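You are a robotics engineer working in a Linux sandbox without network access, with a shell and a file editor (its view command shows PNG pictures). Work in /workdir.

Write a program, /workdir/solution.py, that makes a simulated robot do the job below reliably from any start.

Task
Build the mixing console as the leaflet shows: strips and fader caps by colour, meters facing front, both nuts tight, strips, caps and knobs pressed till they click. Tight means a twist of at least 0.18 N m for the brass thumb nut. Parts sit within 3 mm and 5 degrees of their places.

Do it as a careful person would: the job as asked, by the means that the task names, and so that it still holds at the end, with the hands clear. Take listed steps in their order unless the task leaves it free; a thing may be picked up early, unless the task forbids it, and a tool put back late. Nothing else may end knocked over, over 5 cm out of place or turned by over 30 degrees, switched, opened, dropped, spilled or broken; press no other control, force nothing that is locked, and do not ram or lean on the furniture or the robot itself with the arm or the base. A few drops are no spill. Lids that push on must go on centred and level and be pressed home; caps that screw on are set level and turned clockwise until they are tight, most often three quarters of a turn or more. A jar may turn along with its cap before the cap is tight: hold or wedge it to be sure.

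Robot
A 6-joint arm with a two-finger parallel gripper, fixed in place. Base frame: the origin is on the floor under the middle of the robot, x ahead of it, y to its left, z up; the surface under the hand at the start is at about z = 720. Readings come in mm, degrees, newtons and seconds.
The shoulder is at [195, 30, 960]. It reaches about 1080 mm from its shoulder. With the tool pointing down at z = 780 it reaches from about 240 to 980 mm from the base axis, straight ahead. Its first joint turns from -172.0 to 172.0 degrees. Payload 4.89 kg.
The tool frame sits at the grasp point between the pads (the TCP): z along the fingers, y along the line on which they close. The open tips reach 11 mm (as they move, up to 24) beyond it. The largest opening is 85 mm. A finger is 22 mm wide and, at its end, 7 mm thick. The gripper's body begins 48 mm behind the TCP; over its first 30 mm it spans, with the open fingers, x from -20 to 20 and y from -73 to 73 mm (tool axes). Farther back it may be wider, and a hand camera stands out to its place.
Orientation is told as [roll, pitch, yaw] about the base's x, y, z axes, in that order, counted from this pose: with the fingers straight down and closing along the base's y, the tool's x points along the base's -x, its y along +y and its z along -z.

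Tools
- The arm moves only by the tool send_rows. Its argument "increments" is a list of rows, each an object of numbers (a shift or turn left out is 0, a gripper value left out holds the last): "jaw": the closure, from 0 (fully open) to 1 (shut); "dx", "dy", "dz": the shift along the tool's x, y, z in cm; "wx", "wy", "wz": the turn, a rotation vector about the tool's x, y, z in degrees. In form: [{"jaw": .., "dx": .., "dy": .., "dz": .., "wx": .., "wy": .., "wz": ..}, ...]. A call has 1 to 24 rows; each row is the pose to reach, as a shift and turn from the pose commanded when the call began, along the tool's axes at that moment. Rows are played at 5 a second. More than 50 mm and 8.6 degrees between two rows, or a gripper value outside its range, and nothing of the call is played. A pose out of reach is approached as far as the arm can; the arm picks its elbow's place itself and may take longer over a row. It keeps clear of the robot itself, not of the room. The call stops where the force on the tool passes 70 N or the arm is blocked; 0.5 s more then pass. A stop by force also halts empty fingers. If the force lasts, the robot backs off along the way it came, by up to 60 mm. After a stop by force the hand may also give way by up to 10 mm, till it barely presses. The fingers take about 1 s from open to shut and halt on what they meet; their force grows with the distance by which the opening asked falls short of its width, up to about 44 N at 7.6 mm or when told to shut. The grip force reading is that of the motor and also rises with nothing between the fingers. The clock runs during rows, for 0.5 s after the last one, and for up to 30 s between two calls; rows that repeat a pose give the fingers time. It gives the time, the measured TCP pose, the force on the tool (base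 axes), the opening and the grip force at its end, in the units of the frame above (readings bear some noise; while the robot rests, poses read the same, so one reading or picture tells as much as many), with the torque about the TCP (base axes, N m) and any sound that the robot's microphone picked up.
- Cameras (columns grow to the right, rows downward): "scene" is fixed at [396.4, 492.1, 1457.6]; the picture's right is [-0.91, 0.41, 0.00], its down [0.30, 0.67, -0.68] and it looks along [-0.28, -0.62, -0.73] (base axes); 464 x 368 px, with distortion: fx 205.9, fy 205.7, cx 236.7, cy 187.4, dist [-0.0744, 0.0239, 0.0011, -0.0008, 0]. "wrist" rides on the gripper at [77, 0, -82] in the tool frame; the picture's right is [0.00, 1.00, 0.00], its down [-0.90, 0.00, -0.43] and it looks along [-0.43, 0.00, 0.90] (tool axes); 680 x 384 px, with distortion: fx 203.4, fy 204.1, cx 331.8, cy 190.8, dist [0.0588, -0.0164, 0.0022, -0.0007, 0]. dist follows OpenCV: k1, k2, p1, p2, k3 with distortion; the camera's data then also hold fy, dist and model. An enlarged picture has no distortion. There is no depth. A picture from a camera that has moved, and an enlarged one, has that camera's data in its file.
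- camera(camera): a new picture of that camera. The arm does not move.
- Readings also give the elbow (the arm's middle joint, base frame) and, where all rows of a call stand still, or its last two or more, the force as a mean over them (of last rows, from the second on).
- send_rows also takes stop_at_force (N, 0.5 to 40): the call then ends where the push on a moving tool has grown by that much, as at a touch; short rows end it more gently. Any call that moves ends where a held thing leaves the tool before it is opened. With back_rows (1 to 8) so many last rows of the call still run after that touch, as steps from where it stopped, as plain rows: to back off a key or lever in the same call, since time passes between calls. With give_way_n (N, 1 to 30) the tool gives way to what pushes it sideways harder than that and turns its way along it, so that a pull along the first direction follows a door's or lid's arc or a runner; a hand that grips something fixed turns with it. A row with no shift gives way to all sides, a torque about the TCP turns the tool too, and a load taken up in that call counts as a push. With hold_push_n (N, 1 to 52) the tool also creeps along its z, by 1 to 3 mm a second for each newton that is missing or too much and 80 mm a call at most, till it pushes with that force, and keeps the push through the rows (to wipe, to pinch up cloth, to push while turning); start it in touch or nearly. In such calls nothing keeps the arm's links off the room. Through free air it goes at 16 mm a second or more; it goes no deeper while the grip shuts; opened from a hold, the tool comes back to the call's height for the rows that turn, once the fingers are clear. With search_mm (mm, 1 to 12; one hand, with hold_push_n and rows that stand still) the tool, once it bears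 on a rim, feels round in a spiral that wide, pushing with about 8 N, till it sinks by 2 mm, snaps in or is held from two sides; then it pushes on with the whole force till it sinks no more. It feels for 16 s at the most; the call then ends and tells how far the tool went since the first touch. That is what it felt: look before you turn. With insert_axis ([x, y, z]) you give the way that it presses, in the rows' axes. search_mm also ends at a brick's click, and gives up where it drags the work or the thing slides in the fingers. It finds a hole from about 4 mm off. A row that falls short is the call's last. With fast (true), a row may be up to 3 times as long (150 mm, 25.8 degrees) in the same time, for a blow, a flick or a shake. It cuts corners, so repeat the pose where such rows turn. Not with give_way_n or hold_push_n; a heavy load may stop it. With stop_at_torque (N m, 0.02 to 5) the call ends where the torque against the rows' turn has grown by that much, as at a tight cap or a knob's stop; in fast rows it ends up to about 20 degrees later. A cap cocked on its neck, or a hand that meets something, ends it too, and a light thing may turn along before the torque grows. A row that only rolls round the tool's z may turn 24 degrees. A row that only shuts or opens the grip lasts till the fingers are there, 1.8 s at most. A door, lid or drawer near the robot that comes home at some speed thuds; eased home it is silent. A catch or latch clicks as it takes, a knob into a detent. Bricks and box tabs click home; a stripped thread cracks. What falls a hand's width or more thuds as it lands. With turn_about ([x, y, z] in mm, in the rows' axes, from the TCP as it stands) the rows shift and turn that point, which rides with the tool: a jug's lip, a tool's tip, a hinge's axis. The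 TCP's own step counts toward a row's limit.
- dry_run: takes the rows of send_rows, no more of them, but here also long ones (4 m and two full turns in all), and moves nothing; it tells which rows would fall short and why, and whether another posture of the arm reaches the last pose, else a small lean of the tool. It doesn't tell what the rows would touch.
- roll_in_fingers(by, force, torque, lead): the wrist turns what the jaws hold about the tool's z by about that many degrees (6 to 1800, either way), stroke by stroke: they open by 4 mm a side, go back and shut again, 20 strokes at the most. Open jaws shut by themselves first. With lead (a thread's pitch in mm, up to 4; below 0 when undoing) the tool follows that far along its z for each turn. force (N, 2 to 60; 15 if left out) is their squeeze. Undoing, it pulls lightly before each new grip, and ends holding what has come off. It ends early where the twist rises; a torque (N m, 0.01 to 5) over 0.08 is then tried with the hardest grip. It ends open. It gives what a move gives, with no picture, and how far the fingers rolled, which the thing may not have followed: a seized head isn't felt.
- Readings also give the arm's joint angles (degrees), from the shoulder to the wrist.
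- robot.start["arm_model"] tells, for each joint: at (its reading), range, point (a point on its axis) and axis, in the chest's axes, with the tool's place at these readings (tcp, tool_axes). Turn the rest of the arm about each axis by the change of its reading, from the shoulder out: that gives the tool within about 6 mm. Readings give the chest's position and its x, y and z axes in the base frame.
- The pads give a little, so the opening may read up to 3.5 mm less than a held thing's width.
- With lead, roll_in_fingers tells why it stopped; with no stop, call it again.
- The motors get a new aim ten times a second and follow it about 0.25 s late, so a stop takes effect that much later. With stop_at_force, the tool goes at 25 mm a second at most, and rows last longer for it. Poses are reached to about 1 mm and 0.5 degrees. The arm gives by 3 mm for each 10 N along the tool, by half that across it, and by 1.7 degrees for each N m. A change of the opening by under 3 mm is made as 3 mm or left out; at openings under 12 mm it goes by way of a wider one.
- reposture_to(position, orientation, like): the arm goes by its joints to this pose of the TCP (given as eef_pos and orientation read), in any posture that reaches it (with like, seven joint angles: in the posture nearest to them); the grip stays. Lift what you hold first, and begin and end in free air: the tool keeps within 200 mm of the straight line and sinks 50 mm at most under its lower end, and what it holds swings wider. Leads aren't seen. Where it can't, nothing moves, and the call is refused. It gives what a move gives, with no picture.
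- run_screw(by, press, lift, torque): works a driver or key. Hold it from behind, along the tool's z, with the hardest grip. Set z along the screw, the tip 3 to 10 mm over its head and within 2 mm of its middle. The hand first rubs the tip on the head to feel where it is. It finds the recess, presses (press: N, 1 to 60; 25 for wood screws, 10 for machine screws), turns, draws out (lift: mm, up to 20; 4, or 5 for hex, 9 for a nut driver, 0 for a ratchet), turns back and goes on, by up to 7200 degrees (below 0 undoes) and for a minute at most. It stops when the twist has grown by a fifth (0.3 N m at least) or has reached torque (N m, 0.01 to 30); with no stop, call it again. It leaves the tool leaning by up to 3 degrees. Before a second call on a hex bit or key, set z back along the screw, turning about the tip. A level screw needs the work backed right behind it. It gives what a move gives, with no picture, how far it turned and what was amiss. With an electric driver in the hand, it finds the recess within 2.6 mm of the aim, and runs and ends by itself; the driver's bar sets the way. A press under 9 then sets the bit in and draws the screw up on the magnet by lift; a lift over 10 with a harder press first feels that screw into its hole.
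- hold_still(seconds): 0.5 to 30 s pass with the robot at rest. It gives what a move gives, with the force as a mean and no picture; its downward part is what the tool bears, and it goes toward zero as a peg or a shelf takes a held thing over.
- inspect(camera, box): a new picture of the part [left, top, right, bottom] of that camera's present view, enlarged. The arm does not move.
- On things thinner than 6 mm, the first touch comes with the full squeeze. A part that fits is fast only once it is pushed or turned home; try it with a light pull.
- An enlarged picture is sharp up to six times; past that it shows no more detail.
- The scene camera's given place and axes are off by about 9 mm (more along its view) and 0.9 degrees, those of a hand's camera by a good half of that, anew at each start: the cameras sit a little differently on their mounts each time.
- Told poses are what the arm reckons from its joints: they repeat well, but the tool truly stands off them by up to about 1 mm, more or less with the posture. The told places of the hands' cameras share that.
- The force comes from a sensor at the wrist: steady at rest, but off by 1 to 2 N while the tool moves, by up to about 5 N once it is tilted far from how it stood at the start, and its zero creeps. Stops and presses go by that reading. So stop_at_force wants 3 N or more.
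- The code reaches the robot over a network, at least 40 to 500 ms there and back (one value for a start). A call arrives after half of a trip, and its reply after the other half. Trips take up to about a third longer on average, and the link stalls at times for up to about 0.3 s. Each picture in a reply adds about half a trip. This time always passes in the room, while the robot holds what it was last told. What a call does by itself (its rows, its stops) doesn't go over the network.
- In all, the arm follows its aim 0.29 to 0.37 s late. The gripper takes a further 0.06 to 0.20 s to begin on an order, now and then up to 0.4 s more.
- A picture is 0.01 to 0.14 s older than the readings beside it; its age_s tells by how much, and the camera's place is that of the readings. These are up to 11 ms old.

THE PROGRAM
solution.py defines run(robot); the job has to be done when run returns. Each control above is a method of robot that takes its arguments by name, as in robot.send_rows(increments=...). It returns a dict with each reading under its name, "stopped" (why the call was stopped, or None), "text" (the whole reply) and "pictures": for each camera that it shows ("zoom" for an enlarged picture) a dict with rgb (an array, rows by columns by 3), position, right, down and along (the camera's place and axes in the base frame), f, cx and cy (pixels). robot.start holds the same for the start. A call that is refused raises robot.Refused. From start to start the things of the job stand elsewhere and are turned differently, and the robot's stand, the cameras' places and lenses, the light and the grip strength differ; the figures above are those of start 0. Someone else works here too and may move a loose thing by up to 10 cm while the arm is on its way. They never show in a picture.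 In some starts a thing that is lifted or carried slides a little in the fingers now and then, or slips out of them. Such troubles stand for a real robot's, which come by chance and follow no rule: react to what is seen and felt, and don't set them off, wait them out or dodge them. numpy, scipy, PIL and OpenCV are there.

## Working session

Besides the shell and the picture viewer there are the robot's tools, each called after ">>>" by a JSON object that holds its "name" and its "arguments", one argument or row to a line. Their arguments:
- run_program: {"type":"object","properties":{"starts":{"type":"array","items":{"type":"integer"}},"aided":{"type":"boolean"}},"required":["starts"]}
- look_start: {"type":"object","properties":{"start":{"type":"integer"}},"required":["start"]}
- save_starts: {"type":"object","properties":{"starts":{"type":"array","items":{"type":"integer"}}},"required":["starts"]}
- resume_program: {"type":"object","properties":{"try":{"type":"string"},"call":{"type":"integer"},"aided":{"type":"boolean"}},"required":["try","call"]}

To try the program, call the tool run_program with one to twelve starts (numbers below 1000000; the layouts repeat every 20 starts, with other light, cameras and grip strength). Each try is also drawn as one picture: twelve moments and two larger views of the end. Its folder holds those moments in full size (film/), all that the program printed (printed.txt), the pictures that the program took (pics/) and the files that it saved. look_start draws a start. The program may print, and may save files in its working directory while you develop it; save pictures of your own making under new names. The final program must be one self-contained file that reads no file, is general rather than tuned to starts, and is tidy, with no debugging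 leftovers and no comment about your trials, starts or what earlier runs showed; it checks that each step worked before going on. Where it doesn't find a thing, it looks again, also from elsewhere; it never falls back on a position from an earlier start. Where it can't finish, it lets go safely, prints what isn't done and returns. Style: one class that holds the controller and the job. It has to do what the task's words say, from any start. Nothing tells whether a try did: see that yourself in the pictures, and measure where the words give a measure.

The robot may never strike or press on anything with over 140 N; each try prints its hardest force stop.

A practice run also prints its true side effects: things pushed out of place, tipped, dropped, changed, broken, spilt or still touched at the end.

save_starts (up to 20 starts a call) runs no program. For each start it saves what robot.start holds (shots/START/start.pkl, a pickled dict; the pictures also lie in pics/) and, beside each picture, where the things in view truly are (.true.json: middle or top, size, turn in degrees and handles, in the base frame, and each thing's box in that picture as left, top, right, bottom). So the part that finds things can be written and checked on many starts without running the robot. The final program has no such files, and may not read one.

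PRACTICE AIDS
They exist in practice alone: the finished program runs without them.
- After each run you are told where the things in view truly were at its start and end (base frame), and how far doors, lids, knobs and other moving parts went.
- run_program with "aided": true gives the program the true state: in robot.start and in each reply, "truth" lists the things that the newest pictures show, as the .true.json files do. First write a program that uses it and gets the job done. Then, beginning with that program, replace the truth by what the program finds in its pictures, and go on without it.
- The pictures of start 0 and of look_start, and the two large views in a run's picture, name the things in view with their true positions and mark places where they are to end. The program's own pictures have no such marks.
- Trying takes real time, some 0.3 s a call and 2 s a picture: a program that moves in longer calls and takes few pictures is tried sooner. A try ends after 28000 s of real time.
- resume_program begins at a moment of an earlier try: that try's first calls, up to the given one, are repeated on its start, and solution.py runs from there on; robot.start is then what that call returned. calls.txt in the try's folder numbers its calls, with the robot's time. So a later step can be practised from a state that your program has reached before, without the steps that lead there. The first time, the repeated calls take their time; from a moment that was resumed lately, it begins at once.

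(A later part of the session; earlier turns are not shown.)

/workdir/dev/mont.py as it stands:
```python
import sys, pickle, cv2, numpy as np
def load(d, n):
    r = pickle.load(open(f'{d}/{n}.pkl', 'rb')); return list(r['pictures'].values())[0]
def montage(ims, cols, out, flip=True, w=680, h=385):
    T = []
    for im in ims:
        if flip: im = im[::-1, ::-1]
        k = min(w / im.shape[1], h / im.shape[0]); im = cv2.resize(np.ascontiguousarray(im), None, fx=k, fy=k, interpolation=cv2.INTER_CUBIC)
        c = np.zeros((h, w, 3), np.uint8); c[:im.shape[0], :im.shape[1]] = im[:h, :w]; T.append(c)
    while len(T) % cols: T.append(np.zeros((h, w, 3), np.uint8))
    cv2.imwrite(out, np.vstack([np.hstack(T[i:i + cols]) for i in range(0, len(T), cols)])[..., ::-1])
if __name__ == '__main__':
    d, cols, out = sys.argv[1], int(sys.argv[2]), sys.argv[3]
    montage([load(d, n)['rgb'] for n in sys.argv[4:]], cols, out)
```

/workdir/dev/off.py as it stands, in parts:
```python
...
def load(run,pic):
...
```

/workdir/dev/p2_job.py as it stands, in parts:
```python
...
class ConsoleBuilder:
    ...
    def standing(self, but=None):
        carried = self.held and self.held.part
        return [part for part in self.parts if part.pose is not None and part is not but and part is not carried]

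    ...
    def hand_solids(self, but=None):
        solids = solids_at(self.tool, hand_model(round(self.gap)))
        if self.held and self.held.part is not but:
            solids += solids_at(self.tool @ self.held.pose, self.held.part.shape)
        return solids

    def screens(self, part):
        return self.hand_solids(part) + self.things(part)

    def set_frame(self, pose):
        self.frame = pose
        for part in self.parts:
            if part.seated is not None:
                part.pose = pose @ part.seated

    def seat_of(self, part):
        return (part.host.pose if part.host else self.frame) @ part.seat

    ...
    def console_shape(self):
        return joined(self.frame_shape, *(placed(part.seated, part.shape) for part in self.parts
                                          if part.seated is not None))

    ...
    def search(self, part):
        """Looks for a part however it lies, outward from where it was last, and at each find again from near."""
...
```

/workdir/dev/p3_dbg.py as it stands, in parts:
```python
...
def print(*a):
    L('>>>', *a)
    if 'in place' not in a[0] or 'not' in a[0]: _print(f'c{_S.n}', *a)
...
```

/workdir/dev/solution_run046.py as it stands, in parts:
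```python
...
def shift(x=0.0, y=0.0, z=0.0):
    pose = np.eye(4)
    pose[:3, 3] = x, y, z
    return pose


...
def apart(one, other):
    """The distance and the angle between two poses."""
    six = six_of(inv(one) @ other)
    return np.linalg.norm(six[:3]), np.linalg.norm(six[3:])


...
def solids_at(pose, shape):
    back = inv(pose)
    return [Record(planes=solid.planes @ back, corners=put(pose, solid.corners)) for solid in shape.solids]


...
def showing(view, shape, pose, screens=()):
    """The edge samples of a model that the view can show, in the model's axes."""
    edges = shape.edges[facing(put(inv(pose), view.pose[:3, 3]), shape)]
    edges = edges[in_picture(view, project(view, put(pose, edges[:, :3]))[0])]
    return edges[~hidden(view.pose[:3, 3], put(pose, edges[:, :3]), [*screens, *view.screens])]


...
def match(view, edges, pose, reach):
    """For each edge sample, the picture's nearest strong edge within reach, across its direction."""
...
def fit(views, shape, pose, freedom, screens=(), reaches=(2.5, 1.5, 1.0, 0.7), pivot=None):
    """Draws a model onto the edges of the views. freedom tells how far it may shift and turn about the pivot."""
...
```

```bash
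cd /workdir; cat > dev/margins.py <<'E'
# tails of the match qualities in debug logs: python3 dev/margins.py RUNPREFIX...
import sys,glob,re,collections,numpy as np
D=collections.defaultdict(list)
for f in sorted(sum((glob.glob(f'/workdir/runs/{a}*/log.txt') for a in sys.argv[1:]),[])):
    run=f.split('/')[-2].replace('_start','/'); pic=0
    for l in open(f):
        m=re.search(r'inspect pic (\d+)',l)
        if m: pic=int(m.group(1))
        m=re.search(r'\] (see_frame|frame|SITS \w+|HELD) (.*)\[([\d., ]+)\]\s*$',l)
        if not m: continue
        qs=[float(x) for x in m.group(3).split(',')]; tag=m.group(1).split()[0]
        if tag in('SITS','HELD'):
            sort=next(s for s in('knob','cap','strip','bridge','nut') if s in m.group(2)); tag+=' '+sort
            if tag=='HELD knob': qs=qs[:-1]
        D[tag].append((max(qs),run,pic))
for k,v in sorted(D.items()):
    v.sort(); q=np.array([a[0] for a in v]); print(k,len(q),'median %.2f p5 %.2f'%(np.median(q),np.percentile(q,5)),' '.join('%.2f@%s:%d'%a for a in v[:5]))
E
python3 dev/margins.py 02[2-9] 03 04
```

```text
HELD bridge 71 median 0.78 p5 0.70 0.66@027/79:59 0.67@037/117:120 0.70@027/79:57 0.70@048/139:47 0.71@028/33:51
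HELD cap 185 median 0.90 p5 0.80 0.75@028/101:101 0.76@028/36:79 0.76@028/36:82 0.76@044/122:68 0.78@048/135:108
HELD knob 167 median 0.87 p5 0.80 0.72@044/124:87 0.76@023/53:251 0.76@023/53:252 0.77@036/108:120 0.77@036/114:108
HELD nut 84 median 0.93 p5 0.89 0.86@039/115:93 0.87@029/96:52 0.88@028/96:51 0.88@028/99:94 0.89@029/33:63
HELD strip 211 median 0.92 p5 0.80 0.75@023/53:49 0.75@023/53:83 0.76@048/139:39 0.77@023/53:86 0.78@028/95:30
SITS bridge 215 median 0.67 p5 0.57 0.51@048/139:93 0.52@048/139:48 0.52@048/139:49 0.52@048/139:60 0.53@027/79:61
SITS cap 545 median 0.87 p5 0.71 0.59@048/135:128 0.61@036/110:96 0.61@048/139:76 0.63@029/31:85 0.63@048/139:93
SITS knob 288 median 0.93 p5 0.73 0.64@048/139:93 0.65@048/135:128 0.66@023/53:261 0.66@048/135:128 0.67@029/31:85
SITS nut 301 median 0.74 p5 0.62 0.53@036/108:135 0.55@023/53:112 0.58@028/95:92 0.58@048/135:89 0.59@023/53:261
SITS strip 1132 median 0.93 p5 0.69 0.56@023/53:91 0.57@023/53:98 0.57@023/53:112 0.57@048/135:94 0.58@023/53:233
frame 61 median 0.87 p5 0.70 0.65@036/110:1 0.68@023/53:1 0.68@048/135:1 0.70@036/114:1 0.71@024/58:1
see_frame 1123 median 0.80 p5 0.64 0.00@023/54:123 0.00@039/119:169 0.00@039/119:211 0.00@039/119:223 0.45@036/108:49
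```

```bash
cd /workdir; cat > /tmp/s1.py <<'E'
import sys,glob,pickle,cv2,numpy as np
def soft(rgb):
    g=rgb.astype(np.float32).mean(2)
    s=[]
    for b in (1,2.5):
        im=cv2.GaussianBlur(g,(0,0),b); s.append(np.hypot(cv2.Sobel(im,5,1,0),cv2.Sobel(im,5,0,1)))
    keep=s[1]>np.percentile(s[1],99)
    m=cv2.dilate(s[0],np.ones((3,3)))[keep]/cv2.dilate(s[1],np.ones((3,3)))[keep]
    return np.median(m)
for d in sorted(glob.glob('/workdir/runs/0[234]*/v040.pkl'))[-44:]:
    run=d.split('/')[-2]
    r=[soft(pickle.load(open(d.replace('040.pkl','%03d.pkl'%n),'rb'))['rgb']) for n in (1,2,3,5,8,11,20,30,40)]
    print(run[:3]+'/'+run[9:],'%.2f+-%.2f'%(np.median(r),np.std(r)),end=' | ')
E
python3 /tmp/s1.py
```

```text
027/75 1.93+-0.05 | 027/76 2.05+-0.08 | 027/77 2.21+-0.08 | 027/78 2.25+-0.08 | 027/79 1.95+-0.03 | 027/80 2.05+-0.07 | 027/81 2.06+-0.05 | 028/100 2.00+-0.05 | 028/101 2.07+-0.06 | 028/30 2.27+-0.10 | 028/31 1.96+-0.06 | 028/33 2.14+-0.08 | 028/36 2.15+-0.07 | 028/94 1.93+-0.04 | 028/95 1.87+-0.03 | 028/96 2.17+-0.07 | 028/97 1.99+-0.06 | 028/98 2.14+-0.06 | 028/99 2.19+-0.07 | 029/100 2.00+-0.05 | 029/30 2.32+-0.10 | 029/31 1.97+-0.04 | 029/33 2.17+-0.09 | 029/96 2.23+-0.07 | 029/98 2.13+-0.04 | 036/108 1.87+-0.04 | 036/110 1.88+-0.05 | 036/114 1.87+-0.05 | 037/115 2.10+-0.05 | 037/116 2.17+-0.06 | 037/117 2.12+-0.06 | 037/118 2.01+-0.05 | 037/119 2.01+-0.05 | 037/120 2.14+-0.06 | 039/115 2.16+-0.11 | 039/119 1.99+-0.06 | 044/122 2.07+-0.07 | 044/123 1.91+-0.05 | 044/124 1.96+-0.06 | 044/126 2.06+-0.07 | 045/127 2.11+-0.08 | 045/128 2.16+-0.07 | 048/135 1.85+-0.05 | 048/139 1.85+-0.03 | 
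```

```bash
cd /workdir; cat > /tmp/s2.py <<'E'
import sys,re; sys.path.insert(0,'/workdir/dev')
from off import *
out=[]
def rec(tag,run,pic,v,shape,pose,sc):
    e=showing(v,shape,pose,sc)
    if len(e)>=8:
        f=match(v,e,pose,.8); out.append((tag,run,pic,f.miss,f.grain,f.sure,f.weight))
for run in sys.argv[2:]:
    pic=0; seen=set()
    for l in open(f'/workdir/runs/{run}/log.txt'):
        m=re.search(r'inspect pic (\d+)',l)
        if m: pic=int(m.group(1))
        if '] see_frame' in l and pic not in seen:
            seen.add(pic)
            if 'PLACE' and (b:=load(run,pic))[0].held and b[0].held.part.sort=='bridge': b=load(run,pic-1)
            b,v=b; shape=b.console_shape(); sc=b.hand_solids()+[s for p in b.standing() if p.seated is None for s in solids_at(p.pose,p.shape)]
            p,q=fit([v],shape,b.frame,(3,3,.4,0,0,1),sc); rec('frame ok',run,pic,v,shape,p,sc)
            for d in ((9,0),(0,46),(30,20),(0,-12))[:4*(len(seen)%2)]:
                w,q=fit([v],shape,shift(*d)@p,(6,6,.4,0,0,2),sc,reaches=(5,3,1.5,1,.7))
                if apart(w,p)[0]>2: rec('frame wrong',run,pic,v,shape,w,sc)
            if not b.held:
                b.set_frame(p)
                for part in b.parts:
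                    if part.host and part.host.seated is None: continue
                    seat=b.seat_of(part); s=b.screens(part); per=part.kind.period
                    if part.sort=='nut' and b.P['meter bridge'].seated is None: continue
                    for tag,st in ((('ok',seat),('high',shift(z=8)@seat)) if part.seated is not None else (('absent',seat),)):
                        w,q=fit([v],part.shape,st,(1,1,0,0,0,1.5*(per>0)),s)
                        if tag=='ok' or apart(w,st)[0]<2.2: rec(part.sort+' '+tag,run,pic,v,part.shape,w,s)
pickle.dump(out,open(sys.argv[1],'wb'))
E
export OMP_NUM_THREADS=1; (python3 /tmp/s2.py /tmp/q1.pkl 048_start135 048_start139 036_start108 036_start110 044_start123 & python3 /tmp/s2.py /tmp/q2.pkl 029_start30 029_start96 045_start128 044_start122 044_start126; wait)
cat > /tmp/s3.py <<'E'
import pickle,numpy as np,collections
R=pickle.load(open('/tmp/q1.pkl','rb'))+pickle.load(open('/tmp/q2.pkl','rb'))
V={'old':lambda m,g,s,w:np.average(s*np.exp(-(m/np.maximum(.4,.7*g))**4),weights=w),
 'tol1.0':lambda m,g,s,w:np.average(s*np.exp(-(m/np.maximum(.4,1.0*g))**4),weights=w),
 'tol1.3':lambda m,g,s,w:np.average(s*np.exp(-(m/np.maximum(.4,1.3*g))**4),weights=w)}
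for tag in sorted({r[0] for r in R}):
    print('%-14s'%tag,end='')
    for k,f in V.items():
        q=np.array([f(*r[3:]) for r in R if r[0]==tag]); print(k,len(q),np.percentile(q,[0,5,50] if 'ok' in tag else [100,95,50]).round(2),end='  ')
    print()
E
python3 /tmp/s3.py
```

```text
bridge absent old 13 [0.35 0.29 0.15]  tol1.0 13 [0.35 0.31 0.17]  tol1.3 13 [0.36 0.33 0.19]  
bridge high   old 52 [0.54 0.53 0.35]  tol1.0 52 [0.64 0.61 0.44]  tol1.3 52 [0.72 0.69 0.51]  
bridge ok     old 62 [0.25 0.42 0.63]  tol1.0 62 [0.26 0.44 0.73]  tol1.3 62 [0.28 0.47 0.79]  
cap absent    old 220 [0.48 0.46 0.33]  tol1.0 220 [0.5  0.48 0.36]  tol1.3 220 [0.53 0.5  0.4 ]  
cap high      old 81 [0.88 0.85 0.67]  tol1.0 81 [0.9  0.89 0.71]  tol1.3 81 [0.95 0.94 0.76]  
cap ok        old 100 [0.6  0.65 0.8 ]  tol1.0 100 [0.67 0.74 0.85]  tol1.3 100 [0.77 0.83 0.91]  
frame ok      old 253 [0.19 0.59 0.79]  tol1.0 253 [0.22 0.65 0.81]  tol1.3 253 [0.25 0.67 0.85]  
frame wrong   old 512 [0.87 0.69 0.35]  tol1.0 512 [0.91 0.7  0.37]  tol1.3 512 [0.93 0.72 0.4 ]  
knob absent   old 212 [0.24 0.18 0.12]  tol1.0 212 [0.27 0.21 0.15]  tol1.3 212 [0.31 0.24 0.18]  
knob high     old 16 [0.85 0.84 0.72]  tol1.0 16 [0.87 0.87 0.84]  tol1.3 16 [0.94 0.91 0.88]  
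knob ok       old 40 [0.64 0.66 0.83]  tol1.0 40 [0.73 0.77 0.88]  tol1.3 40 [0.81 0.84 0.92]  
nut absent    old 47 [0.93 0.58 0.28]  tol1.0 47 [0.93 0.62 0.33]  tol1.3 47 [0.93 0.72 0.37]  
nut high      old 70 [0.33 0.3  0.26]  tol1.0 70 [0.46 0.34 0.3 ]  tol1.3 70 [0.56 0.37 0.32]  
nut ok        old 72 [0.19 0.56 0.69]  tol1.0 72 [0.27 0.72 0.82]  tol1.3 72 [0.34 0.8  0.89]  
strip absent  old 4 [0.2  0.2  0.17]  tol1.0 4 [0.23 0.23 0.2 ]  tol1.3 4 [0.26 0.26 0.23]  
strip high    old 355 [0.86 0.42 0.31]  tol1.0 355 [0.88 0.48 0.36]  tol1.3 355 [0.93 0.57 0.42]  
strip ok      old 357 [0.17 0.43 0.83]  tol1.0 357 [0.19 0.49 0.92]  tol1.3 357 [0.2  0.53 0.96]  
```

```bash
cd /workdir; ls; ls dev; wc -l dev/p1_geo.py dev/p2_job.py; cat dev/mk.sh
```

```text
__pycache__
dev
pics
runs
shots
solution.py
start0
E0.npy
adj.py
aid.py
ba.py
base.py
c0.npy
data.py
e1.py
e10.py
e2.py
e3.py
e4.py
e5.py
e6.py
e7.py
e8.py
e9.py
ed.py
f1.py
fall.sh
k2.py
k4.py
last.py
m1.py
m2.py
m3.py
margins.py
mk.sh
mkd.py
mkdrop.sh
mont.py
off.py
p1_geo.py
p1_v1.py
p1_v2.py
p1_v3.py
p2_job.py
p2_v1.py
p2_v2.py
p2_v3.py
p3_dbg.py
r1.py
rall.sh
rec.sh
seg.sh
show.py
solution_run025.py
solution_run030.py
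solution_run040.py
solution_run046.py
t1.py
t2.py
t3.py
t4.py
t5.py
t6.py
x_data.py
x_data2.py
x_drop.py
x_drop2.py
x_dry.py
x_nut.py
x_nut2.py
x_nut3.py
x_only.py
x_probe.py
x_twist.py
zoomat.py
  735 dev/p1_geo.py
  923 dev/p2_job.py
 1658 total
#!/bin/bash
cd /workdir; if [ "$1" = final ]; then cat dev/p1_geo.py dev/p2_job.py > solution.py; else cat dev/p1_geo.py dev/p2_job.py dev/p3_dbg.py "$@" > solution.py; fi
python3 -m py_compile solution.py && wc -l solution.py
```

```bash
cd /workdir; cat dev/p1_geo.py
```

```text
"""Builds the mixing console: strips, meter bridge, nuts, fader caps and knobs, in the leaflet's order.

Every thing is found by matching a model of its edges to pictures of the hand camera. A part is looked at just
before it is gripped, again in the fingers together with its place, and once more when it has been let go.
Lengths are in mm, angles in degrees. A thing's axes are x to its back, y to its left and z up, from its foot.
"""
from functools import lru_cache
from itertools import islice, product
from types import SimpleNamespace as Record

import cv2
import numpy as np
from scipy import fft
from scipy.ndimage import maximum_filter1d
from scipy.optimize import least_squares
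from scipy.spatial.distance import cdist
from scipy.spatial.transform import Rotation

X, Y, Z = np.eye(3)
DOWN = np.diag([-1.0, 1.0, -1.0, 1.0])      # the tool's axes with the fingers straight down
TABLE = 720.0
BOARD = 28.0                                # thickness of the board that the kit lies on
SLANT = 56.0                                # how far the hand may lean near the table
HUES = {'red': 2, 'yellow': 46, 'green': 130, 'blue': 218}
COLOURS = (*HUES, 'white')

# Places on the console frame.
DECK = 34.0
LABEL_X = -81.6
BAYS = [(-15.0, 92.0 - 46.0 * i, 14.4) for i in range(5)]
BRIDGE_SEAT = (66.6, 0.0, 38.2)
STUDS = [(69.6, 108.0, 43.4), (69.6, -108.0, 43.4)]
THREAD = 7.0                                # length of the thread that a nut runs down, at 1 mm a turn
TIGHT = 0.18                                # the twist from which a nut is tight, in N m
# Places on a strip.
BLADE = (-30.0, 0.0, 32.6)
SHAFT = (40.0, 0.0, 32.6)
SEAT_OFFSET = np.array([0.4, 0.0, 0.0])     # from the blade and the shaft to the middles of the cap and the knob


# ---------------------------------------------------------------- poses

def shift(x=0.0, y=0.0, z=0.0):
    pose = np.eye(4)
    pose[:3, 3] = x, y, z
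    return pose


def turn(x=0.0, y=0.0, z=0.0):
    pose = np.eye(4)
    pose[:3, :3] = Rotation.from_rotvec([x, y, z], degrees=True).as_matrix()
    return pose


def step(six):
    """The pose made of a shift and a rotation vector."""
    return shift(*six[:3]) @ turn(*six[3:])


def six_of(pose):
    return np.r_[pose[:3, 3], Rotation.from_matrix(pose[:3, :3]).as_rotvec(degrees=True)]


def inv(pose):
    return np.linalg.inv(pose)


def put(pose, points):
    return np.asarray(points, float) @ pose[:3, :3].T + pose[:3, 3]


def unit(vectors):
    return vectors / np.maximum(np.linalg.norm(vectors, axis=-1, keepdims=True), 1e-9)


def wrap(angle):
    return (angle + 180.0) % 360.0 - 180.0


def heading(pose):
    """The direction of the x axis seen from above."""
    return float(np.degrees(np.arctan2(-pose[0, 1] + pose[1, 0], pose[1, 1] + pose[0, 0])))


def angle_of(cosine):
    return np.degrees(np.arccos(np.clip(cosine, -1, 1)))


def lean(pose):
    """The angle between the z axis and straight up."""
    return float(angle_of(pose[2, 2]))


def apart(one, other):
    """The distance and the angle between two poses."""
    six = six_of(inv(one) @ other)
    return np.linalg.norm(six[:3]), np.linalg.norm(six[3:])


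def at_height(pose, z):
    return shift(z=z - pose[2, 3]) @ pose


def lattice(*ticks):
    return np.stack(np.meshgrid(*ticks, indexing='ij'), -1).reshape(-1, len(ticks))


def turns_of(order, *ticks):
    """The rotation matrices for a lattice of Euler angles."""
    return Rotation.from_euler(order, lattice(*ticks), degrees=True).as_matrix()


# ---------------------------------------------------------------- models
# A model has convex solids, a skin of points on them, edge samples and colour samples. An edge sample is a point,
# its direction, the normals of its two faces, the way to its brighter side (if sure), whether it shows only as an
# outline, and a weight. A colour sample is a point and its face's normal.

def rectangle(x, y, long, wide):
    return np.array([x, y]) + np.array([[1, -1], [1, 1], [-1, 1], [-1, -1]]) * [long / 2, wide / 2]


def circle(x, y, diameter, sides=24):
    angles = np.arange(sides) * 2 * np.pi / sides
    return np.array([x, y]) + np.c_[np.cos(angles), np.sin(angles)] * diameter / 2 * (1 + 3.3 / sides ** 2)


def edge(a, b, face, other, pitch, weight, bright=(0, 0, 0), outline=False, trim=0.0):
    length = np.linalg.norm(b - a)
    count = max(1, round((length - 2 * trim) / pitch))
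    along = (b - a) / length
    places = trim + (np.arange(count) + 0.5) / count * (length - 2 * trim)
    return [np.r_[a + s * along, along, face, other, bright, outline, weight] for s in places]


def sides_of(outline, z):
    corners = np.c_[outline, np.full(len(outline), float(z))]
    for a, b in zip(corners, np.roll(corners, -1, 0)):
        yield a, b, unit(np.cross(b - a, Z))


def model(edges=(), solids=(), paint=(), skin=()):
    return Record(edges=np.reshape(edges, (-1, 17)), solids=list(solids), paint=np.reshape(paint, (-1, 6)),
                  skin=np.reshape(skin, (-1, 3)))


def outside(planes, points):
    """How far points are outside of a convex solid."""
    return (points @ planes[:, :3].T + planes[:, 3]).max(-1)


def prism(outline, low, high, pitch=3.0, weight=0.0, bevel=0.0, painted=False):
    """An upright solid; its edges count only if it has a weight."""
    sides = list(sides_of(outline, low))
    rise, inset, edges, paint = (high - low) * Z, 0.3 * bevel, [], []
    for i, (a, b, out) in enumerate(sides):
        before = sides[i - 1][2]
        for lift, face in ((0, -Z), (rise, Z)):
            move = lift - inset * (out + face)
            edges += edge(a + move, b + move, out, face, pitch, weight, trim=bevel)
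        foot = a - inset * (out + before)
        edges += edge(foot, foot + rise, out, before, pitch, weight, outline=len(sides) > 4, trim=bevel)
        paint += [np.r_[a + s * (b - a) + rise / 2, out] for s in (0.25, 0.5, 0.75)]
    planes = np.array([np.r_[out, -out @ a] for a, _, out in sides] + [np.r_[Z, -high], np.r_[-Z, low]])
    corners = np.array([a + lift for a, _, _ in sides for lift in (0, rise)])
    grid = lattice(*(np.linspace(a, b, int((b - a) / pitch) + 2) for a, b in zip(corners.min(0), corners.max(0))))
    rims = np.array([row[:3] for row in edges])
    skin = np.vstack([corners, grid[np.abs(outside(planes, grid)) < 0.1], rims[:len(rims) * (len(sides) > 4)]])
    solid = Record(planes=planes + [0, 0, 0, inset + 0.45], corners=corners)
    return model(edges if weight else (), [solid], paint if painted else (), skin)


def decal(outline, z, pitch=3.0, weight=1.0, bright=0, trim=0.0):
    """A mark on a level face: bright is 1 if it is lighter than its ground, -1 if darker and 0 if unsure."""
    return model([row for a, b, out in sides_of(outline, z) if np.linalg.norm(b - a) > 2 * trim
                  for row in edge(a, b, Z, Z, pitch, weight, -bright * out, trim=trim)])


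def spots(xs, ys, z, face=Z):
    return model(paint=[np.r_[x, y, z, face] for x in xs for y in ys])


def solids_at(pose, shape):
    back = inv(pose)
    return [Record(planes=solid.planes @ back, corners=put(pose, solid.corners)) for solid in shape.solids]


def placed(pose, shape):
    edges, paint = shape.edges.copy(), shape.paint.copy()
    for rows, end in ((edges, 15), (paint, 6)):
        rows[:, :3] = put(pose, rows[:, :3])
        for k in range(3, end, 3):
            rows[:, k:k + 3] = rows[:, k:k + 3] @ pose[:3, :3].T
    return model(edges, solids_at(pose, shape), paint, put(pose, shape.skin))


def joined(*shapes):
    return model(np.vstack([s.edges for s in shapes]), [solid for s in shapes for solid in s.solids],
                 np.vstack([s.paint for s in shapes]), np.vstack([s.skin for s in shapes]))


def corners_of(shape, pose=np.eye(4)):
    return put(pose, np.vstack([solid.corners for solid in shape.solids]))


def middle_of(shape):
    """The middle of a model, and how far the model reaches from it."""
    corners = corners_of(shape)
    middle = (corners.min(0) + corners.max(0)) / 2
    return middle, np.linalg.norm(corners - middle, axis=1).max()


def frame_model():
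    parts = [prism(rectangle(-80.3, 0, 19.4, 244), 0, DECK), prism(rectangle(65.3, 0, 49.4, 244), 0, DECK),
             prism(rectangle(75.8, 0, 28.4, 244), DECK, 38, 8, 0.15), prism(rectangle(0, 0, 180, 244), 0, 14)]
    for side in (1, -1):
        parts += [prism(rectangle(0, 128 * side, 184.2, 12.4), 0, 40.2, 8, 0.2, bevel=3),
                  prism(rectangle(-15, 114.3 * side, 111.3, 15.4), 0, DECK)]
    for x, y, _ in BAYS:
        parts += [decal(rectangle(LABEL_X, y, 12.4, 30.4), DECK + 0.4, 2.5, 1.0, bright=1, trim=2.5),
                  decal(rectangle(-5, y, 50.2, 8.2), 14.7, 5, 0.7, bright=1, trim=1),
                  decal(rectangle(x, y, 111.3, 29.1), DECK, 8, 0.4, trim=3)]
    return joined(*parts, *(prism(rectangle(x, y - 23, 111.3, 16.9), 0, DECK) for x, y, _ in BAYS[:4]),
                  *(prism(circle(x, y, 5.6, 8), 38, 59) for x, y, _ in STUDS))


def strip_model(shaft):
    parts = [prism(rectangle(0, 0, 115.8, 32), 20.5, 31, 5, 0.5, bevel=0.8, painted=True),
             prism(rectangle(0, 0, 109, 27.2), 0, 21, 8, 0.1), prism(rectangle(65, 0, 14, 19.8), 20.5, 24, 4, 0.4),
             prism(rectangle(BLADE[0], 0, 2.5, 5.8), 31, 42), decal(rectangle(-20, 0, 66, 26), 31.2, 4, 1.0, trim=3),
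             spots((15, 31, 54), (-12, 12), 31), spots((-55.5,), (-8, 0, 8), 31), spots((54,), (-4, 4), 31),
             spots((-40, -20, 0), (-14.3, 14.3), 31)]
    parts += [decal(rectangle(7 - 9 * k, y, 1.25, 5.45), 31.2, 2.5, 0.7, bright=1) for k in range(7) for y in (-8, 8)]
    return joined(*parts, *[prism(circle(SHAFT[0], 0, 6, 8), 31, 44)] * shaft)


def dial_model():
    """The two meter dials on the housing's front."""
    flat = joined(*(joined(decal(rectangle(23.5, y, 24.6, 57), 0, 5, 0.6, bright=1, trim=3),
                           spots((14, 33), (y - 24, y + 24), 0)) for y in (-30.8, 30.8)))
    return placed(shift(-14.2) @ turn(y=-90), flat)


def bridge_model():
    holes = [decal(circle(3, y, 8, 12), 5.2, 3, 1.0) for _, y, _ in STUDS]
    return joined(prism(rectangle(0, 0, 38, 242.3), 0, 5.2, 6, 1.0), *holes, dial_model(),
                  prism(rectangle(1, 0, 30, 132), 5, 41.3, 6, 0.6, bevel=1.5))


def nut_model():
    return joined(prism(circle(0, 0, 28.2), 5, 14, 3, 0.6, painted=True), prism(circle(0, 0, 15), 0, 5, 3, 0.1),
                  decal(circle(0, 0, 6.3, 16), 14, 3, 1.0), spots((-7, 7), (-7, 7), 14),
                  spots((-8, 8), (-8, 8), 5, -Z))


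def cap_model():
    return joined(prism(rectangle(0, 0, 22.3, 14.3), 0, 13, 2, 0.6, bevel=1.2, painted=True),
                  decal(rectangle(0, 0, 1.6, 13.4), 13.3, 1.5, 1.0, trim=1), spots((-8, -4, 4, 8), (-4, 0, 4), 13))


def knob_model():
    """The top is a mirror; from the side only its bright rim shows."""
    rim = [row for a, b, out in sides_of(circle(0, 0, 14.2), 14) for row in edge(a, b, out, out, 3, 0.01, Z)]
    return joined(prism(circle(0, 0, 16.3), 0, 13, 2, 0.2, painted=True), prism(circle(0, 0, 14), 13, 14.8),
                  decal(circle(0, 0, 13.6), 14.9, 3, 0.5, bright=1), model(rim))


def tip_depth(gap):
    """How far the fingertips reach beyond the TCP."""
    return 24.0 - 57.0 * (1 - np.sqrt(1 - ((gap / 2 - 5) / 57) ** 2))


@lru_cache
def hand_model(gap):
    """Pads, their backs, the links above them, the gripper's body and the camera, in the tool's axes."""
    tip, parts = tip_depth(gap), []
    for side in (1, -1):
        parts += [prism(rectangle(0, side * (gap / 2 + 3.5), 22, 7), tip - 38, tip, 3.7),
                  prism(rectangle(0, side * (gap / 2 + 11), 18, 8), tip - 38, tip - 6, 4.6),
                  prism(rectangle(0, side * (gap / 2 + 15), 28, 24), -48, tip - 32, 7.1)]
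    flank = np.array([(48, 42 + 0.37 * gap), (70, 62 + 0.13 * gap), (95, 62 + 0.1 * gap), (140, 40)])
    body = placed(turn(y=90), prism(np.vstack([flank * [1, -1], flank[::-1]]), -20, 20, 10))
    camera = model(skin=prism(rectangle(62, 0, 54, 70), -125, -79, 12).skin)
    return joined(*parts, body, camera, prism(circle(0, 0, 84, 12), -200, -95, 20))


def bench_model():
    """The board and the table, about the frame."""
    return joined(prism(rectangle(30, 0, 270, 850), -BOARD, 0, 200),
                  prism(rectangle(0, 0, 760, 1400), -BOARD - 20, -BOARD, 200))


def keep_out_model():
    """What the arm stays out of, about the frame: the leaflet behind the board and the things beside it."""
    return joined(prism(rectangle(330, 0, 200, 1400), -BOARD, 40, 200),
                  *(prism(rectangle(180 + 20 * k, 0, 20, 430), -BOARD, 25 * k, 200) for k in range(11)),
                  *(prism(rectangle(200, side * 585, 460, 230), -BOARD, 190, 200) for side in (1, -1)))


# ---------------------------------------------------------------- clearance

def terrain(solids, margin):
    """A map of the solids' heights in tenths, two cells to the mm. Each solid is taken to be wider by the margin."""
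    corners = np.vstack([solid.corners[:, :2] for solid in solids])
    origin = corners.min(0) - 2 * margin - 2
    heights = np.full(np.int32(2 * (corners.max(0) + 2 * margin + 2 - origin))[::-1], 10 * TABLE, np.int16)
    for solid in sorted(solids, key=lambda solid: solid.corners[:, 2].max()):
        outline = cv2.convexHull(np.int32(32 * (solid.corners[:, :2] - origin)))
        top = round(10 * solid.corners[:, 2].max())
        cv2.fillConvexPoly(heights, outline, top, shift=4)
        cv2.polylines(heights, [outline], True, top, round(4 * margin), shift=4)
    return Record(heights=heights, origin=origin, margin=margin)


def heights_at(ground, points):
    cells = np.int32(np.clip(2 * (points[:, :2] - ground.origin) + 0.5, 0, np.array(ground.heights.shape[::-1]) - 1))
    return ground.heights[cells[:, 1], cells[:, 0]] / 10


def headroom(ground, points):
    """The least height of the points over a terrain."""
    return float((points[:, 2] - heights_at(ground, points)).min())


def room_for(points, grounds):
    """The widest margin that the points keep from the terrain."""
    return max((ground.margin for ground in grounds if headroom(ground, points) > ground.margin / 2), default=0.0)


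def sunk(points, solids):
    """How deep the deepest of the points lies in one of the solids."""
    return max((-outside(solid.planes, points).min() for solid in solids), default=-np.inf)


def core_of(shape):
    """Points inside a model."""
    return np.vstack([(1 - s) * solid.corners.mean(0) + s * solid.corners for solid in shape.solids
                      for s in (0, 0.4, 0.8)])


# ---------------------------------------------------------------- pictures

def camera_pose(picture):
    u, _, v = np.linalg.svd(np.array([picture['right'], picture['down'], picture['along']], float).T)
    pose = shift(*picture['position'])
    pose[:3, :3] = u @ v
    return pose


def view_of(picture, mount_error, screens=()):
    """A picture with its camera; screens are the solids of the hand as it stood then."""
< truncated lines 351-466 >
...    - sample(image, line + side * along[:, None] - blur * across[:, None])
                 for side in (-1.2 * blur, 0, 1.2 * blur)) / 3
    strength = np.linalg.norm(change, axis=2)
    wrong_way = np.sign(bright)[:, None] * (change.max(2) + change.min(2)) < 0
    peaks = np.zeros(strength.shape, bool)
    peaks[:, 1:-1] = (strength[:, 1:-1] >= strength[:, :-2]) & (strength[:, 1:-1] > strength[:, 2:])
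    worth = np.where(peaks & ~wrong_way, strength / (strength + 1.5), 0) * np.exp(-(offsets / span) ** 2)
    best, rows = np.clip(worth.argmax(1), 1, 19), np.arange(len(edges))
    before, here, after = (strength[rows, best + k] for k in (-1, 0, 1))
    fine = np.clip((after - before) / np.maximum(4 * here - 2 * before - 2 * after, 1e-6), -0.5, 0.5)
    offset = offsets[best] + fine * span / 10
    sure = np.where(worth[rows, best] > 0, np.clip((here - 0.25) / 0.6, 0, 1), 0)
    return Record(view=view, points=edges[:, :3], across=across, grain=grain, sure=sure, weight=edges[:, 16],
                  target=pixels + offset[:, None] * across, miss=offset * grain)


def misses(found, pose, camera=None):
    pixels = project(found.view, put(pose, found.points), camera)[0]
    return ((pixels - found.target) * found.across).sum(1) * found.grain


def agreement(*founds):
    """The share of a model's edges that the pictures bear out."""
    borne = np.concatenate([f.sure * np.exp(-(f.miss / np.maximum(0.4, 0.7 * f.grain)) ** 4) for f in founds])
    return float(np.average(borne, weights=np.concatenate([f.weight for f in founds])))


def softened(errors, founds, scale):
    """Residuals in which far misses count little, and all samples of a view as some twenty free ones."""
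    weight = np.concatenate([f.weight * f.sure for f in founds])
    weight = weight * 20 * len(founds) / max(weight.sum(), 1e-6)
    return np.sign(errors) * np.sqrt(weight * np.log1p((errors / scale) ** 2)) * scale / 0.15


def fit(views, shape, pose, freedom, screens=(), reaches=(2.5, 1.5, 1.0, 0.7), pivot=None):
    """Draws a model onto the edges of the views. freedom tells how far it may shift and turn about the pivot."""
    pivot = shift(*pose[:3, 3]) if pivot is None else pivot
    freedom, local = np.array(freedom, float), inv(pivot) @ pose
    free = np.flatnonzero(freedom)

    def pose_at(values):
        six = np.zeros(6)
        six[free] = values * freedom[free]
        return pivot @ step(six) @ local

    def residuals(values):
        trial = pose_at(values)
        return np.r_[softened(np.concatenate([misses(found, trial) for found in founds]), founds, reach / 4), values]

    best = np.zeros(len(free))
    for reach in (*reaches, None):
        pose = pose_at(best)
        seen = [(view, showing(view, shape, pose, screens)) for view in views]
        founds = [match(view, edges, pose, reach or 0.8) for view, edges in seen if len(edges) >= 8]
        if not founds:
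            return pose, 0.0
        if reach is None:
            return pose, agreement(*founds)
        best = least_squares(residuals, best, max_nfev=6).x


def edge_field(view, centre, half, height, grain):
    """The picture's edges on a level plane, as complex numbers that hold twice their direction."""
    ticks = np.arange(-half, half, grain)
    points = np.stack(np.broadcast_arrays(centre[0] + ticks[:, None], centre[1] + ticks[None], height), -1)
    pixels, fineness = project(view, points)
    flat = sample(blurred(view, 0.5 * grain / np.median(fineness))[0], pixels)
    field = ((cv2.Sobel(flat, cv2.CV_32F, 0, 1) + 1j * cv2.Sobel(flat, cv2.CV_32F, 1, 0)) ** 2).sum(2) / 64
    size = np.sqrt(np.abs(field))
    field *= in_picture(view, pixels) / (size + 1e-3) / (size + 0.3)
    return cv2.GaussianBlur(field.real, (0, 0), 0.8) + 1j * cv2.GaussianBlur(field.imag, (0, 0), 0.8)


def likely_poses(view, shape, floor, centre, half, period, count):
    """Level poses on a floor where the picture holds the outlines that the model shows from above."""
    edges = shape.edges[facing(3000 * Z, shape)]
    edges = edges[np.abs(edges[:, 5]) < 0.3]
    radius = np.linalg.norm(edges[:, :2], axis=1).max()
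    grain = max(1.0, radius / 60)
    level = np.round(edges[:, 2] / 7)
    layers = [edges[level == k] for k in np.unique(level) if edges[level == k, 16].sum() > 0.15 * edges[:, 16].sum()]
    size = fft.next_fast_len(int(2 * (half + radius) / grain))
    half = (size - 0.5) * grain / 2
    spectra = [fft.fft2(edge_field(view, centre, half, floor + layer[:, 2].mean(), grain).astype(np.complex64))
               for layer in layers]
    best, best_yaw = np.full((size, size), -1.0), np.zeros((size, size))
    for yaw in np.arange(0, max(period, 1), np.degrees(2.2 * grain / radius)):
        spin, total = np.exp(1j * np.radians(yaw)), 0
        for layer, spectrum in zip(layers, spectra):
            places = (layer[:, 0] + 1j * layer[:, 1]) * spin / grain
            stencil = np.zeros((size, size), np.complex64)
            np.add.at(stencil, (np.round(places.real).astype(int), np.round(places.imag).astype(int)),
                      -layer[:, 16] * ((layer[:, 3] + 1j * layer[:, 4]) * spin) ** 2)
            total = total + spectrum * np.conj(fft.fft2(stencil))
        score = fft.ifft2(total).real / sum(layer[:, 16].sum() for layer in layers)
        best_yaw[score > best] = yaw
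        best = np.maximum(best, score)
    poses = []
    while len(poses) < count and best.max() > 0.22:
        i, j = np.unravel_index(best.argmax(), best.shape)
        poses.append(shift(centre[0] - half + i * grain, centre[1] - half + j * grain, floor) @ turn(z=best_yaw[i, j]))
        cv2.circle(best, (int(j), int(i)), int(7 / grain), -1, -1)
    return poses


def directions(spacing):
    """Unit vectors about that many degrees apart, all round."""
    rings = np.radians(np.linspace(0, 180, round(180 / spacing) + 1))
    return np.array([(np.sin(ring) * np.cos(angle), np.sin(ring) * np.sin(angle), np.cos(ring)) for ring in rings
                     for angle in np.linspace(0, 2 * np.pi, int(360 / spacing * np.sin(ring)) + 1, endpoint=False)])


def scored_poses(views, shape, turns, places, screens):
    """Tries turns of a model at places of its middle. Gives score, turn and place of the best three for each turn."""
    middle, radius = middle_of(shape)
    grain, centre = max(1.25, radius / 30), (places.min(0) + places.max(0)) / 2

    def cells_of(points, eye):
        rays = points - eye
        return (eye[:2] - centre[:2] + rays[..., :2] * (centre[2] - eye[2]) / rays[..., 2:]) / grain

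    def layer_of(view):
        eye = view.pose[:3, 3]
        cells = cells_of(places, eye)
        size = 2 * fft.next_fast_len(int(np.abs(cells).max() + radius / grain))
        field = edge_field(view, centre - grain / 4, (size - 0.5) * grain / 2, centre[2], grain)
        free = in_picture(view, project(view, places)[0]) & ~hidden(eye, places + radius / 4 * Z, screens)
        return Record(eye=eye, spectrum=fft.fft2(field.astype(np.complex64)), free=free,
                      cells=np.int32(cells + size / 2 + 0.5) @ [size, 1])

    def scores(batch, layer):
        weight = shape.aspects[((layer.eye - centre) @ batch @ shape.sights.T).argmax(1)]
        which, rows = np.nonzero(weight)
        points, along = (np.einsum('nij,nj->ni', batch[which], vectors[rows])
                         for vectors in (shape.edges[:, :3] - middle, shape.edges[:, 3:6]))
        spot = cells_of(centre + points, layer.eye)
        across = unit(cells_of(centre + points + along, layer.eye) - spot) @ [1j, -1]
        stencils = np.zeros((len(batch), *layer.spectrum.shape), np.complex64)
        cells = np.round(spot).astype(int).T % len(layer.spectrum)
        np.add.at(stencils, (which, *cells), np.complex64(weight[which, rows] * across ** 2))
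        maps = fft.ifft2(layer.spectrum * np.conj(fft.fft2(stencils))).real
        return maps.reshape(len(batch), -1)[:, layer.cells] * layer.free

    layers, found = [layer_of(view) for view in views], []
    shares = np.float32(np.maximum(sum(layer.free for layer in layers), 2) ** -0.7)
    for batch in np.array_split(turns, len(turns) // 16 + 1):
        total = shares * sum(scores(batch, layer) for layer in layers)
        for _ in range(3):
            best = places[total.argmax(1)]
            found += zip(total.max(1), batch, best)
            total[cdist(best, places) < radius / 2] = 0
    return found


def tumbled_poses(views, shape, turns, places, screens):
    """Yields unlike poses of a model that are clear of the screens, the best borne out first."""
    middle, radius = middle_of(shape)
    slabs = (places[:, 2] - places[:, 2].min()) * radius // 2000
    found = [item for slab in np.unique(slabs)
             for item in scored_poses(views, shape, turns, places[slabs == slab], screens)]
    core, given = core_of(shape), []
    for _, rotation, place in sorted(found, key=lambda item: -item[0])[:1000]:
        pose = shift(*place - rotation @ middle)
        pose[:3, :3] = rotation
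        if all(np.linalg.norm(place - at) > max(12, radius / 5) or (rotation * turned).sum() < 2.8
               for at, turned in given):
            given.append((place, rotation))
            if sunk(put(pose, core), screens) < max(3, radius / 15):
                yield pose


def all_round(shape):
    """A model for any side: all its edges count, and it knows which of them show from where."""
    shape = joined(shape)
    shape.edges[:, 16] = np.maximum(shape.edges[:, 16], 0.5)
    shape.sights = directions(12)
    shape.aspects = np.zeros((len(shape.sights), len(shape.edges)), np.float32)
    for row, sight in zip(shape.aspects, shape.sights):
        shown = facing(middle_of(shape)[0] + 300 * sight, shape)
        row[shown] = shape.edges[shown, 16] / np.sqrt(shape.edges[shown, 16].sum())
    return shape


def resting_places(shape, point, half, solids):
    """The points within half of a point at which a model's middle may be, if it lies on or leans on the solids."""
    radius, thick = middle_of(shape)[1], np.ptp(corners_of(shape), axis=0).min() / 2
    pitch = max(2, radius / 22)
    places = lattice(*(np.arange(at - half, at + half, pitch) for at in point[:2]),
                     np.arange(TABLE, TABLE + BOARD + 110, 1.5 * pitch))
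    low, high = (places[:, 2] - heights_at(terrain(solids, margin), places) - thick for margin in (0.5, 0.7 * radius))
    return places[(low > -3) & (high < 8 + 0.1 * radius)]


def lying(views, part, point, half, solids, white):
    """How a part may lie within half of a point, in whatever way: finds with their worth, the best first."""
    shape = all_round(part.shape)
    middle, radius = middle_of(shape)
    solids = [solid for solid in solids if np.all(np.abs(solid.corners.mean(0) - point)[:2]
                                                  < np.ptp(solid.corners, axis=0)[:2] / 2 + half + radius + 50)]
    places = resting_places(shape, point, half, solids)
    whole = shape.edges[:, 16] @ (1 - 0.75 * shape.edges[:, 15])
    axis = np.eye(3)[np.ptp(corners_of(shape), axis=0).argmax()]
    changes = [turn(*180 * way) for way in np.eye(3)] + [turn(*angle * axis) for angle in (90, -90, 15, -15)]
    changes += [shift(*share * radius * axis) for share in (-0.3, -0.2, -0.1, 0.1, 0.2, 0.3) if radius > 30]

    def judged(guess):
        pose, quality = fit(views, shape, guess, (6, 6, 6, 12, 12, 12), solids, pivot=shift(*put(guess, middle)),
                            reaches=np.geomspace(max(3, radius / 10), 0.8, 5 + (radius > 30)))
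        founds = [match(view, edges, pose, 0.8) for view in views if len(edges := showing(view, shape, pose, solids))]
        worth = sum((agreement(found) - 0.4) * found.weight.sum() for found in founds) / whole
        paints = [paint_of(view, shape, pose, solids) for view in views]
        colours = [colour_of(paint, white) for paint in (*paints, np.vstack(paints))]
        worth -= (sunk(put(pose, core_of(shape)), solids) > 2.5) + 2 * (part.colour not in (None, *colours))
        return Record(pose=pose, quality=quality, worth=worth)

    def best_of(guesses):
        return max(map(judged, guesses), key=lambda found: found.worth, default=Record(worth=-np.inf))

    def bettered(found):
        while True:
            other = best_of(found.pose @ shift(*middle) @ change @ shift(*-middle) for change in changes)
            if other.worth <= found.worth + 0.02:
                return found
            found = other

    finds, tried = [], []
    if part.last is not None and np.abs(put(part.last, middle) - point)[:2].max() < half:
        finds.append(judged(part.last))
    for pose in tumbled_poses(views, shape, part.kind.turns, places, solids):
        spot = put(pose, middle)
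        if all(np.linalg.norm(spot - other) > 8 + radius / 3 for other in tried):
            tried.append(spot)
            near = places[np.linalg.norm(places - spot, axis=1) < 8 + radius / 2.5]
            others = tumbled_poses(views, shape, part.kind.turns, near, solids)
            finds.append(best_of([pose, *islice(others, 10 if radius > 30 else max(20 - 2 * len(finds), 6))]))
            if finds[-1].worth > 0.5 or len(finds) == (8 if radius > 30 else 20):
                break
    finds.sort(key=lambda found: -found.worth)
    return sorted(map(bettered, finds[:2]), key=lambda found: -found.worth)


def pointer_of(view, pose):
    """The heading of the dark line on a knob's top."""
    angles = np.radians(np.arange(0, 360, 3))
    rays = np.c_[np.cos(angles), np.sin(angles), 0 * angles]
    points = pose[:3, 3] + 14.9 * Z + np.linspace(2.0, 5.2, 6)[:, None, None] * rays
    shade = sample(view.tone, project(view, points)[0]).sum((0, 2))
    contrast = np.roll(shade, 12) + np.roll(shade, -12) - np.roll(shade, 1) - np.roll(shade, -1)
    rough = shift(*pose[:3, 3]) @ turn(z=np.degrees(angles[contrast.argmax()]))
    line = decal(rectangle(3.2, 0, 6.4, 1.3), 14.9, 0.5, bright=-1, trim=0.8)
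    return heading(fit([view], line, rough, (0, 0.5, 0, 0, 0, 10), reaches=(1.0, 0.7))[0])


def calibrate(views, shape, poses):
    """The camera's error on its mount and the pose of a level model, from its poses in views from several sides."""
    values, spread = np.zeros(10), np.array([6, 6, 6, 0.7, 0.7, 0.7, 50, 50, 50, 20])
    anchors = [match(view, showing(view, shape, pose), pose, 0.8) for view, pose in zip(views, poses)]
    start = shift(*poses[0][:3, 3]) @ turn(z=heading(poses[0]))

    def errors_at(values):
        pose = start @ shift(*values[6:9]) @ turn(z=values[9])
        return pose, [misses(found, pose, found.view.told @ step(values[:6])) for found in anchors]

    def residuals(values):
        return np.r_[softened(np.concatenate(errors_at(values)[1]), anchors, scale), values / spread]

    for scale in (5.0, 1.0, 0.3):
        values = least_squares(residuals, values).x
    pose, errors = errors_at(values)
    return step(values[:6]), pose, max(np.median(np.abs(error)) for error in errors)
```

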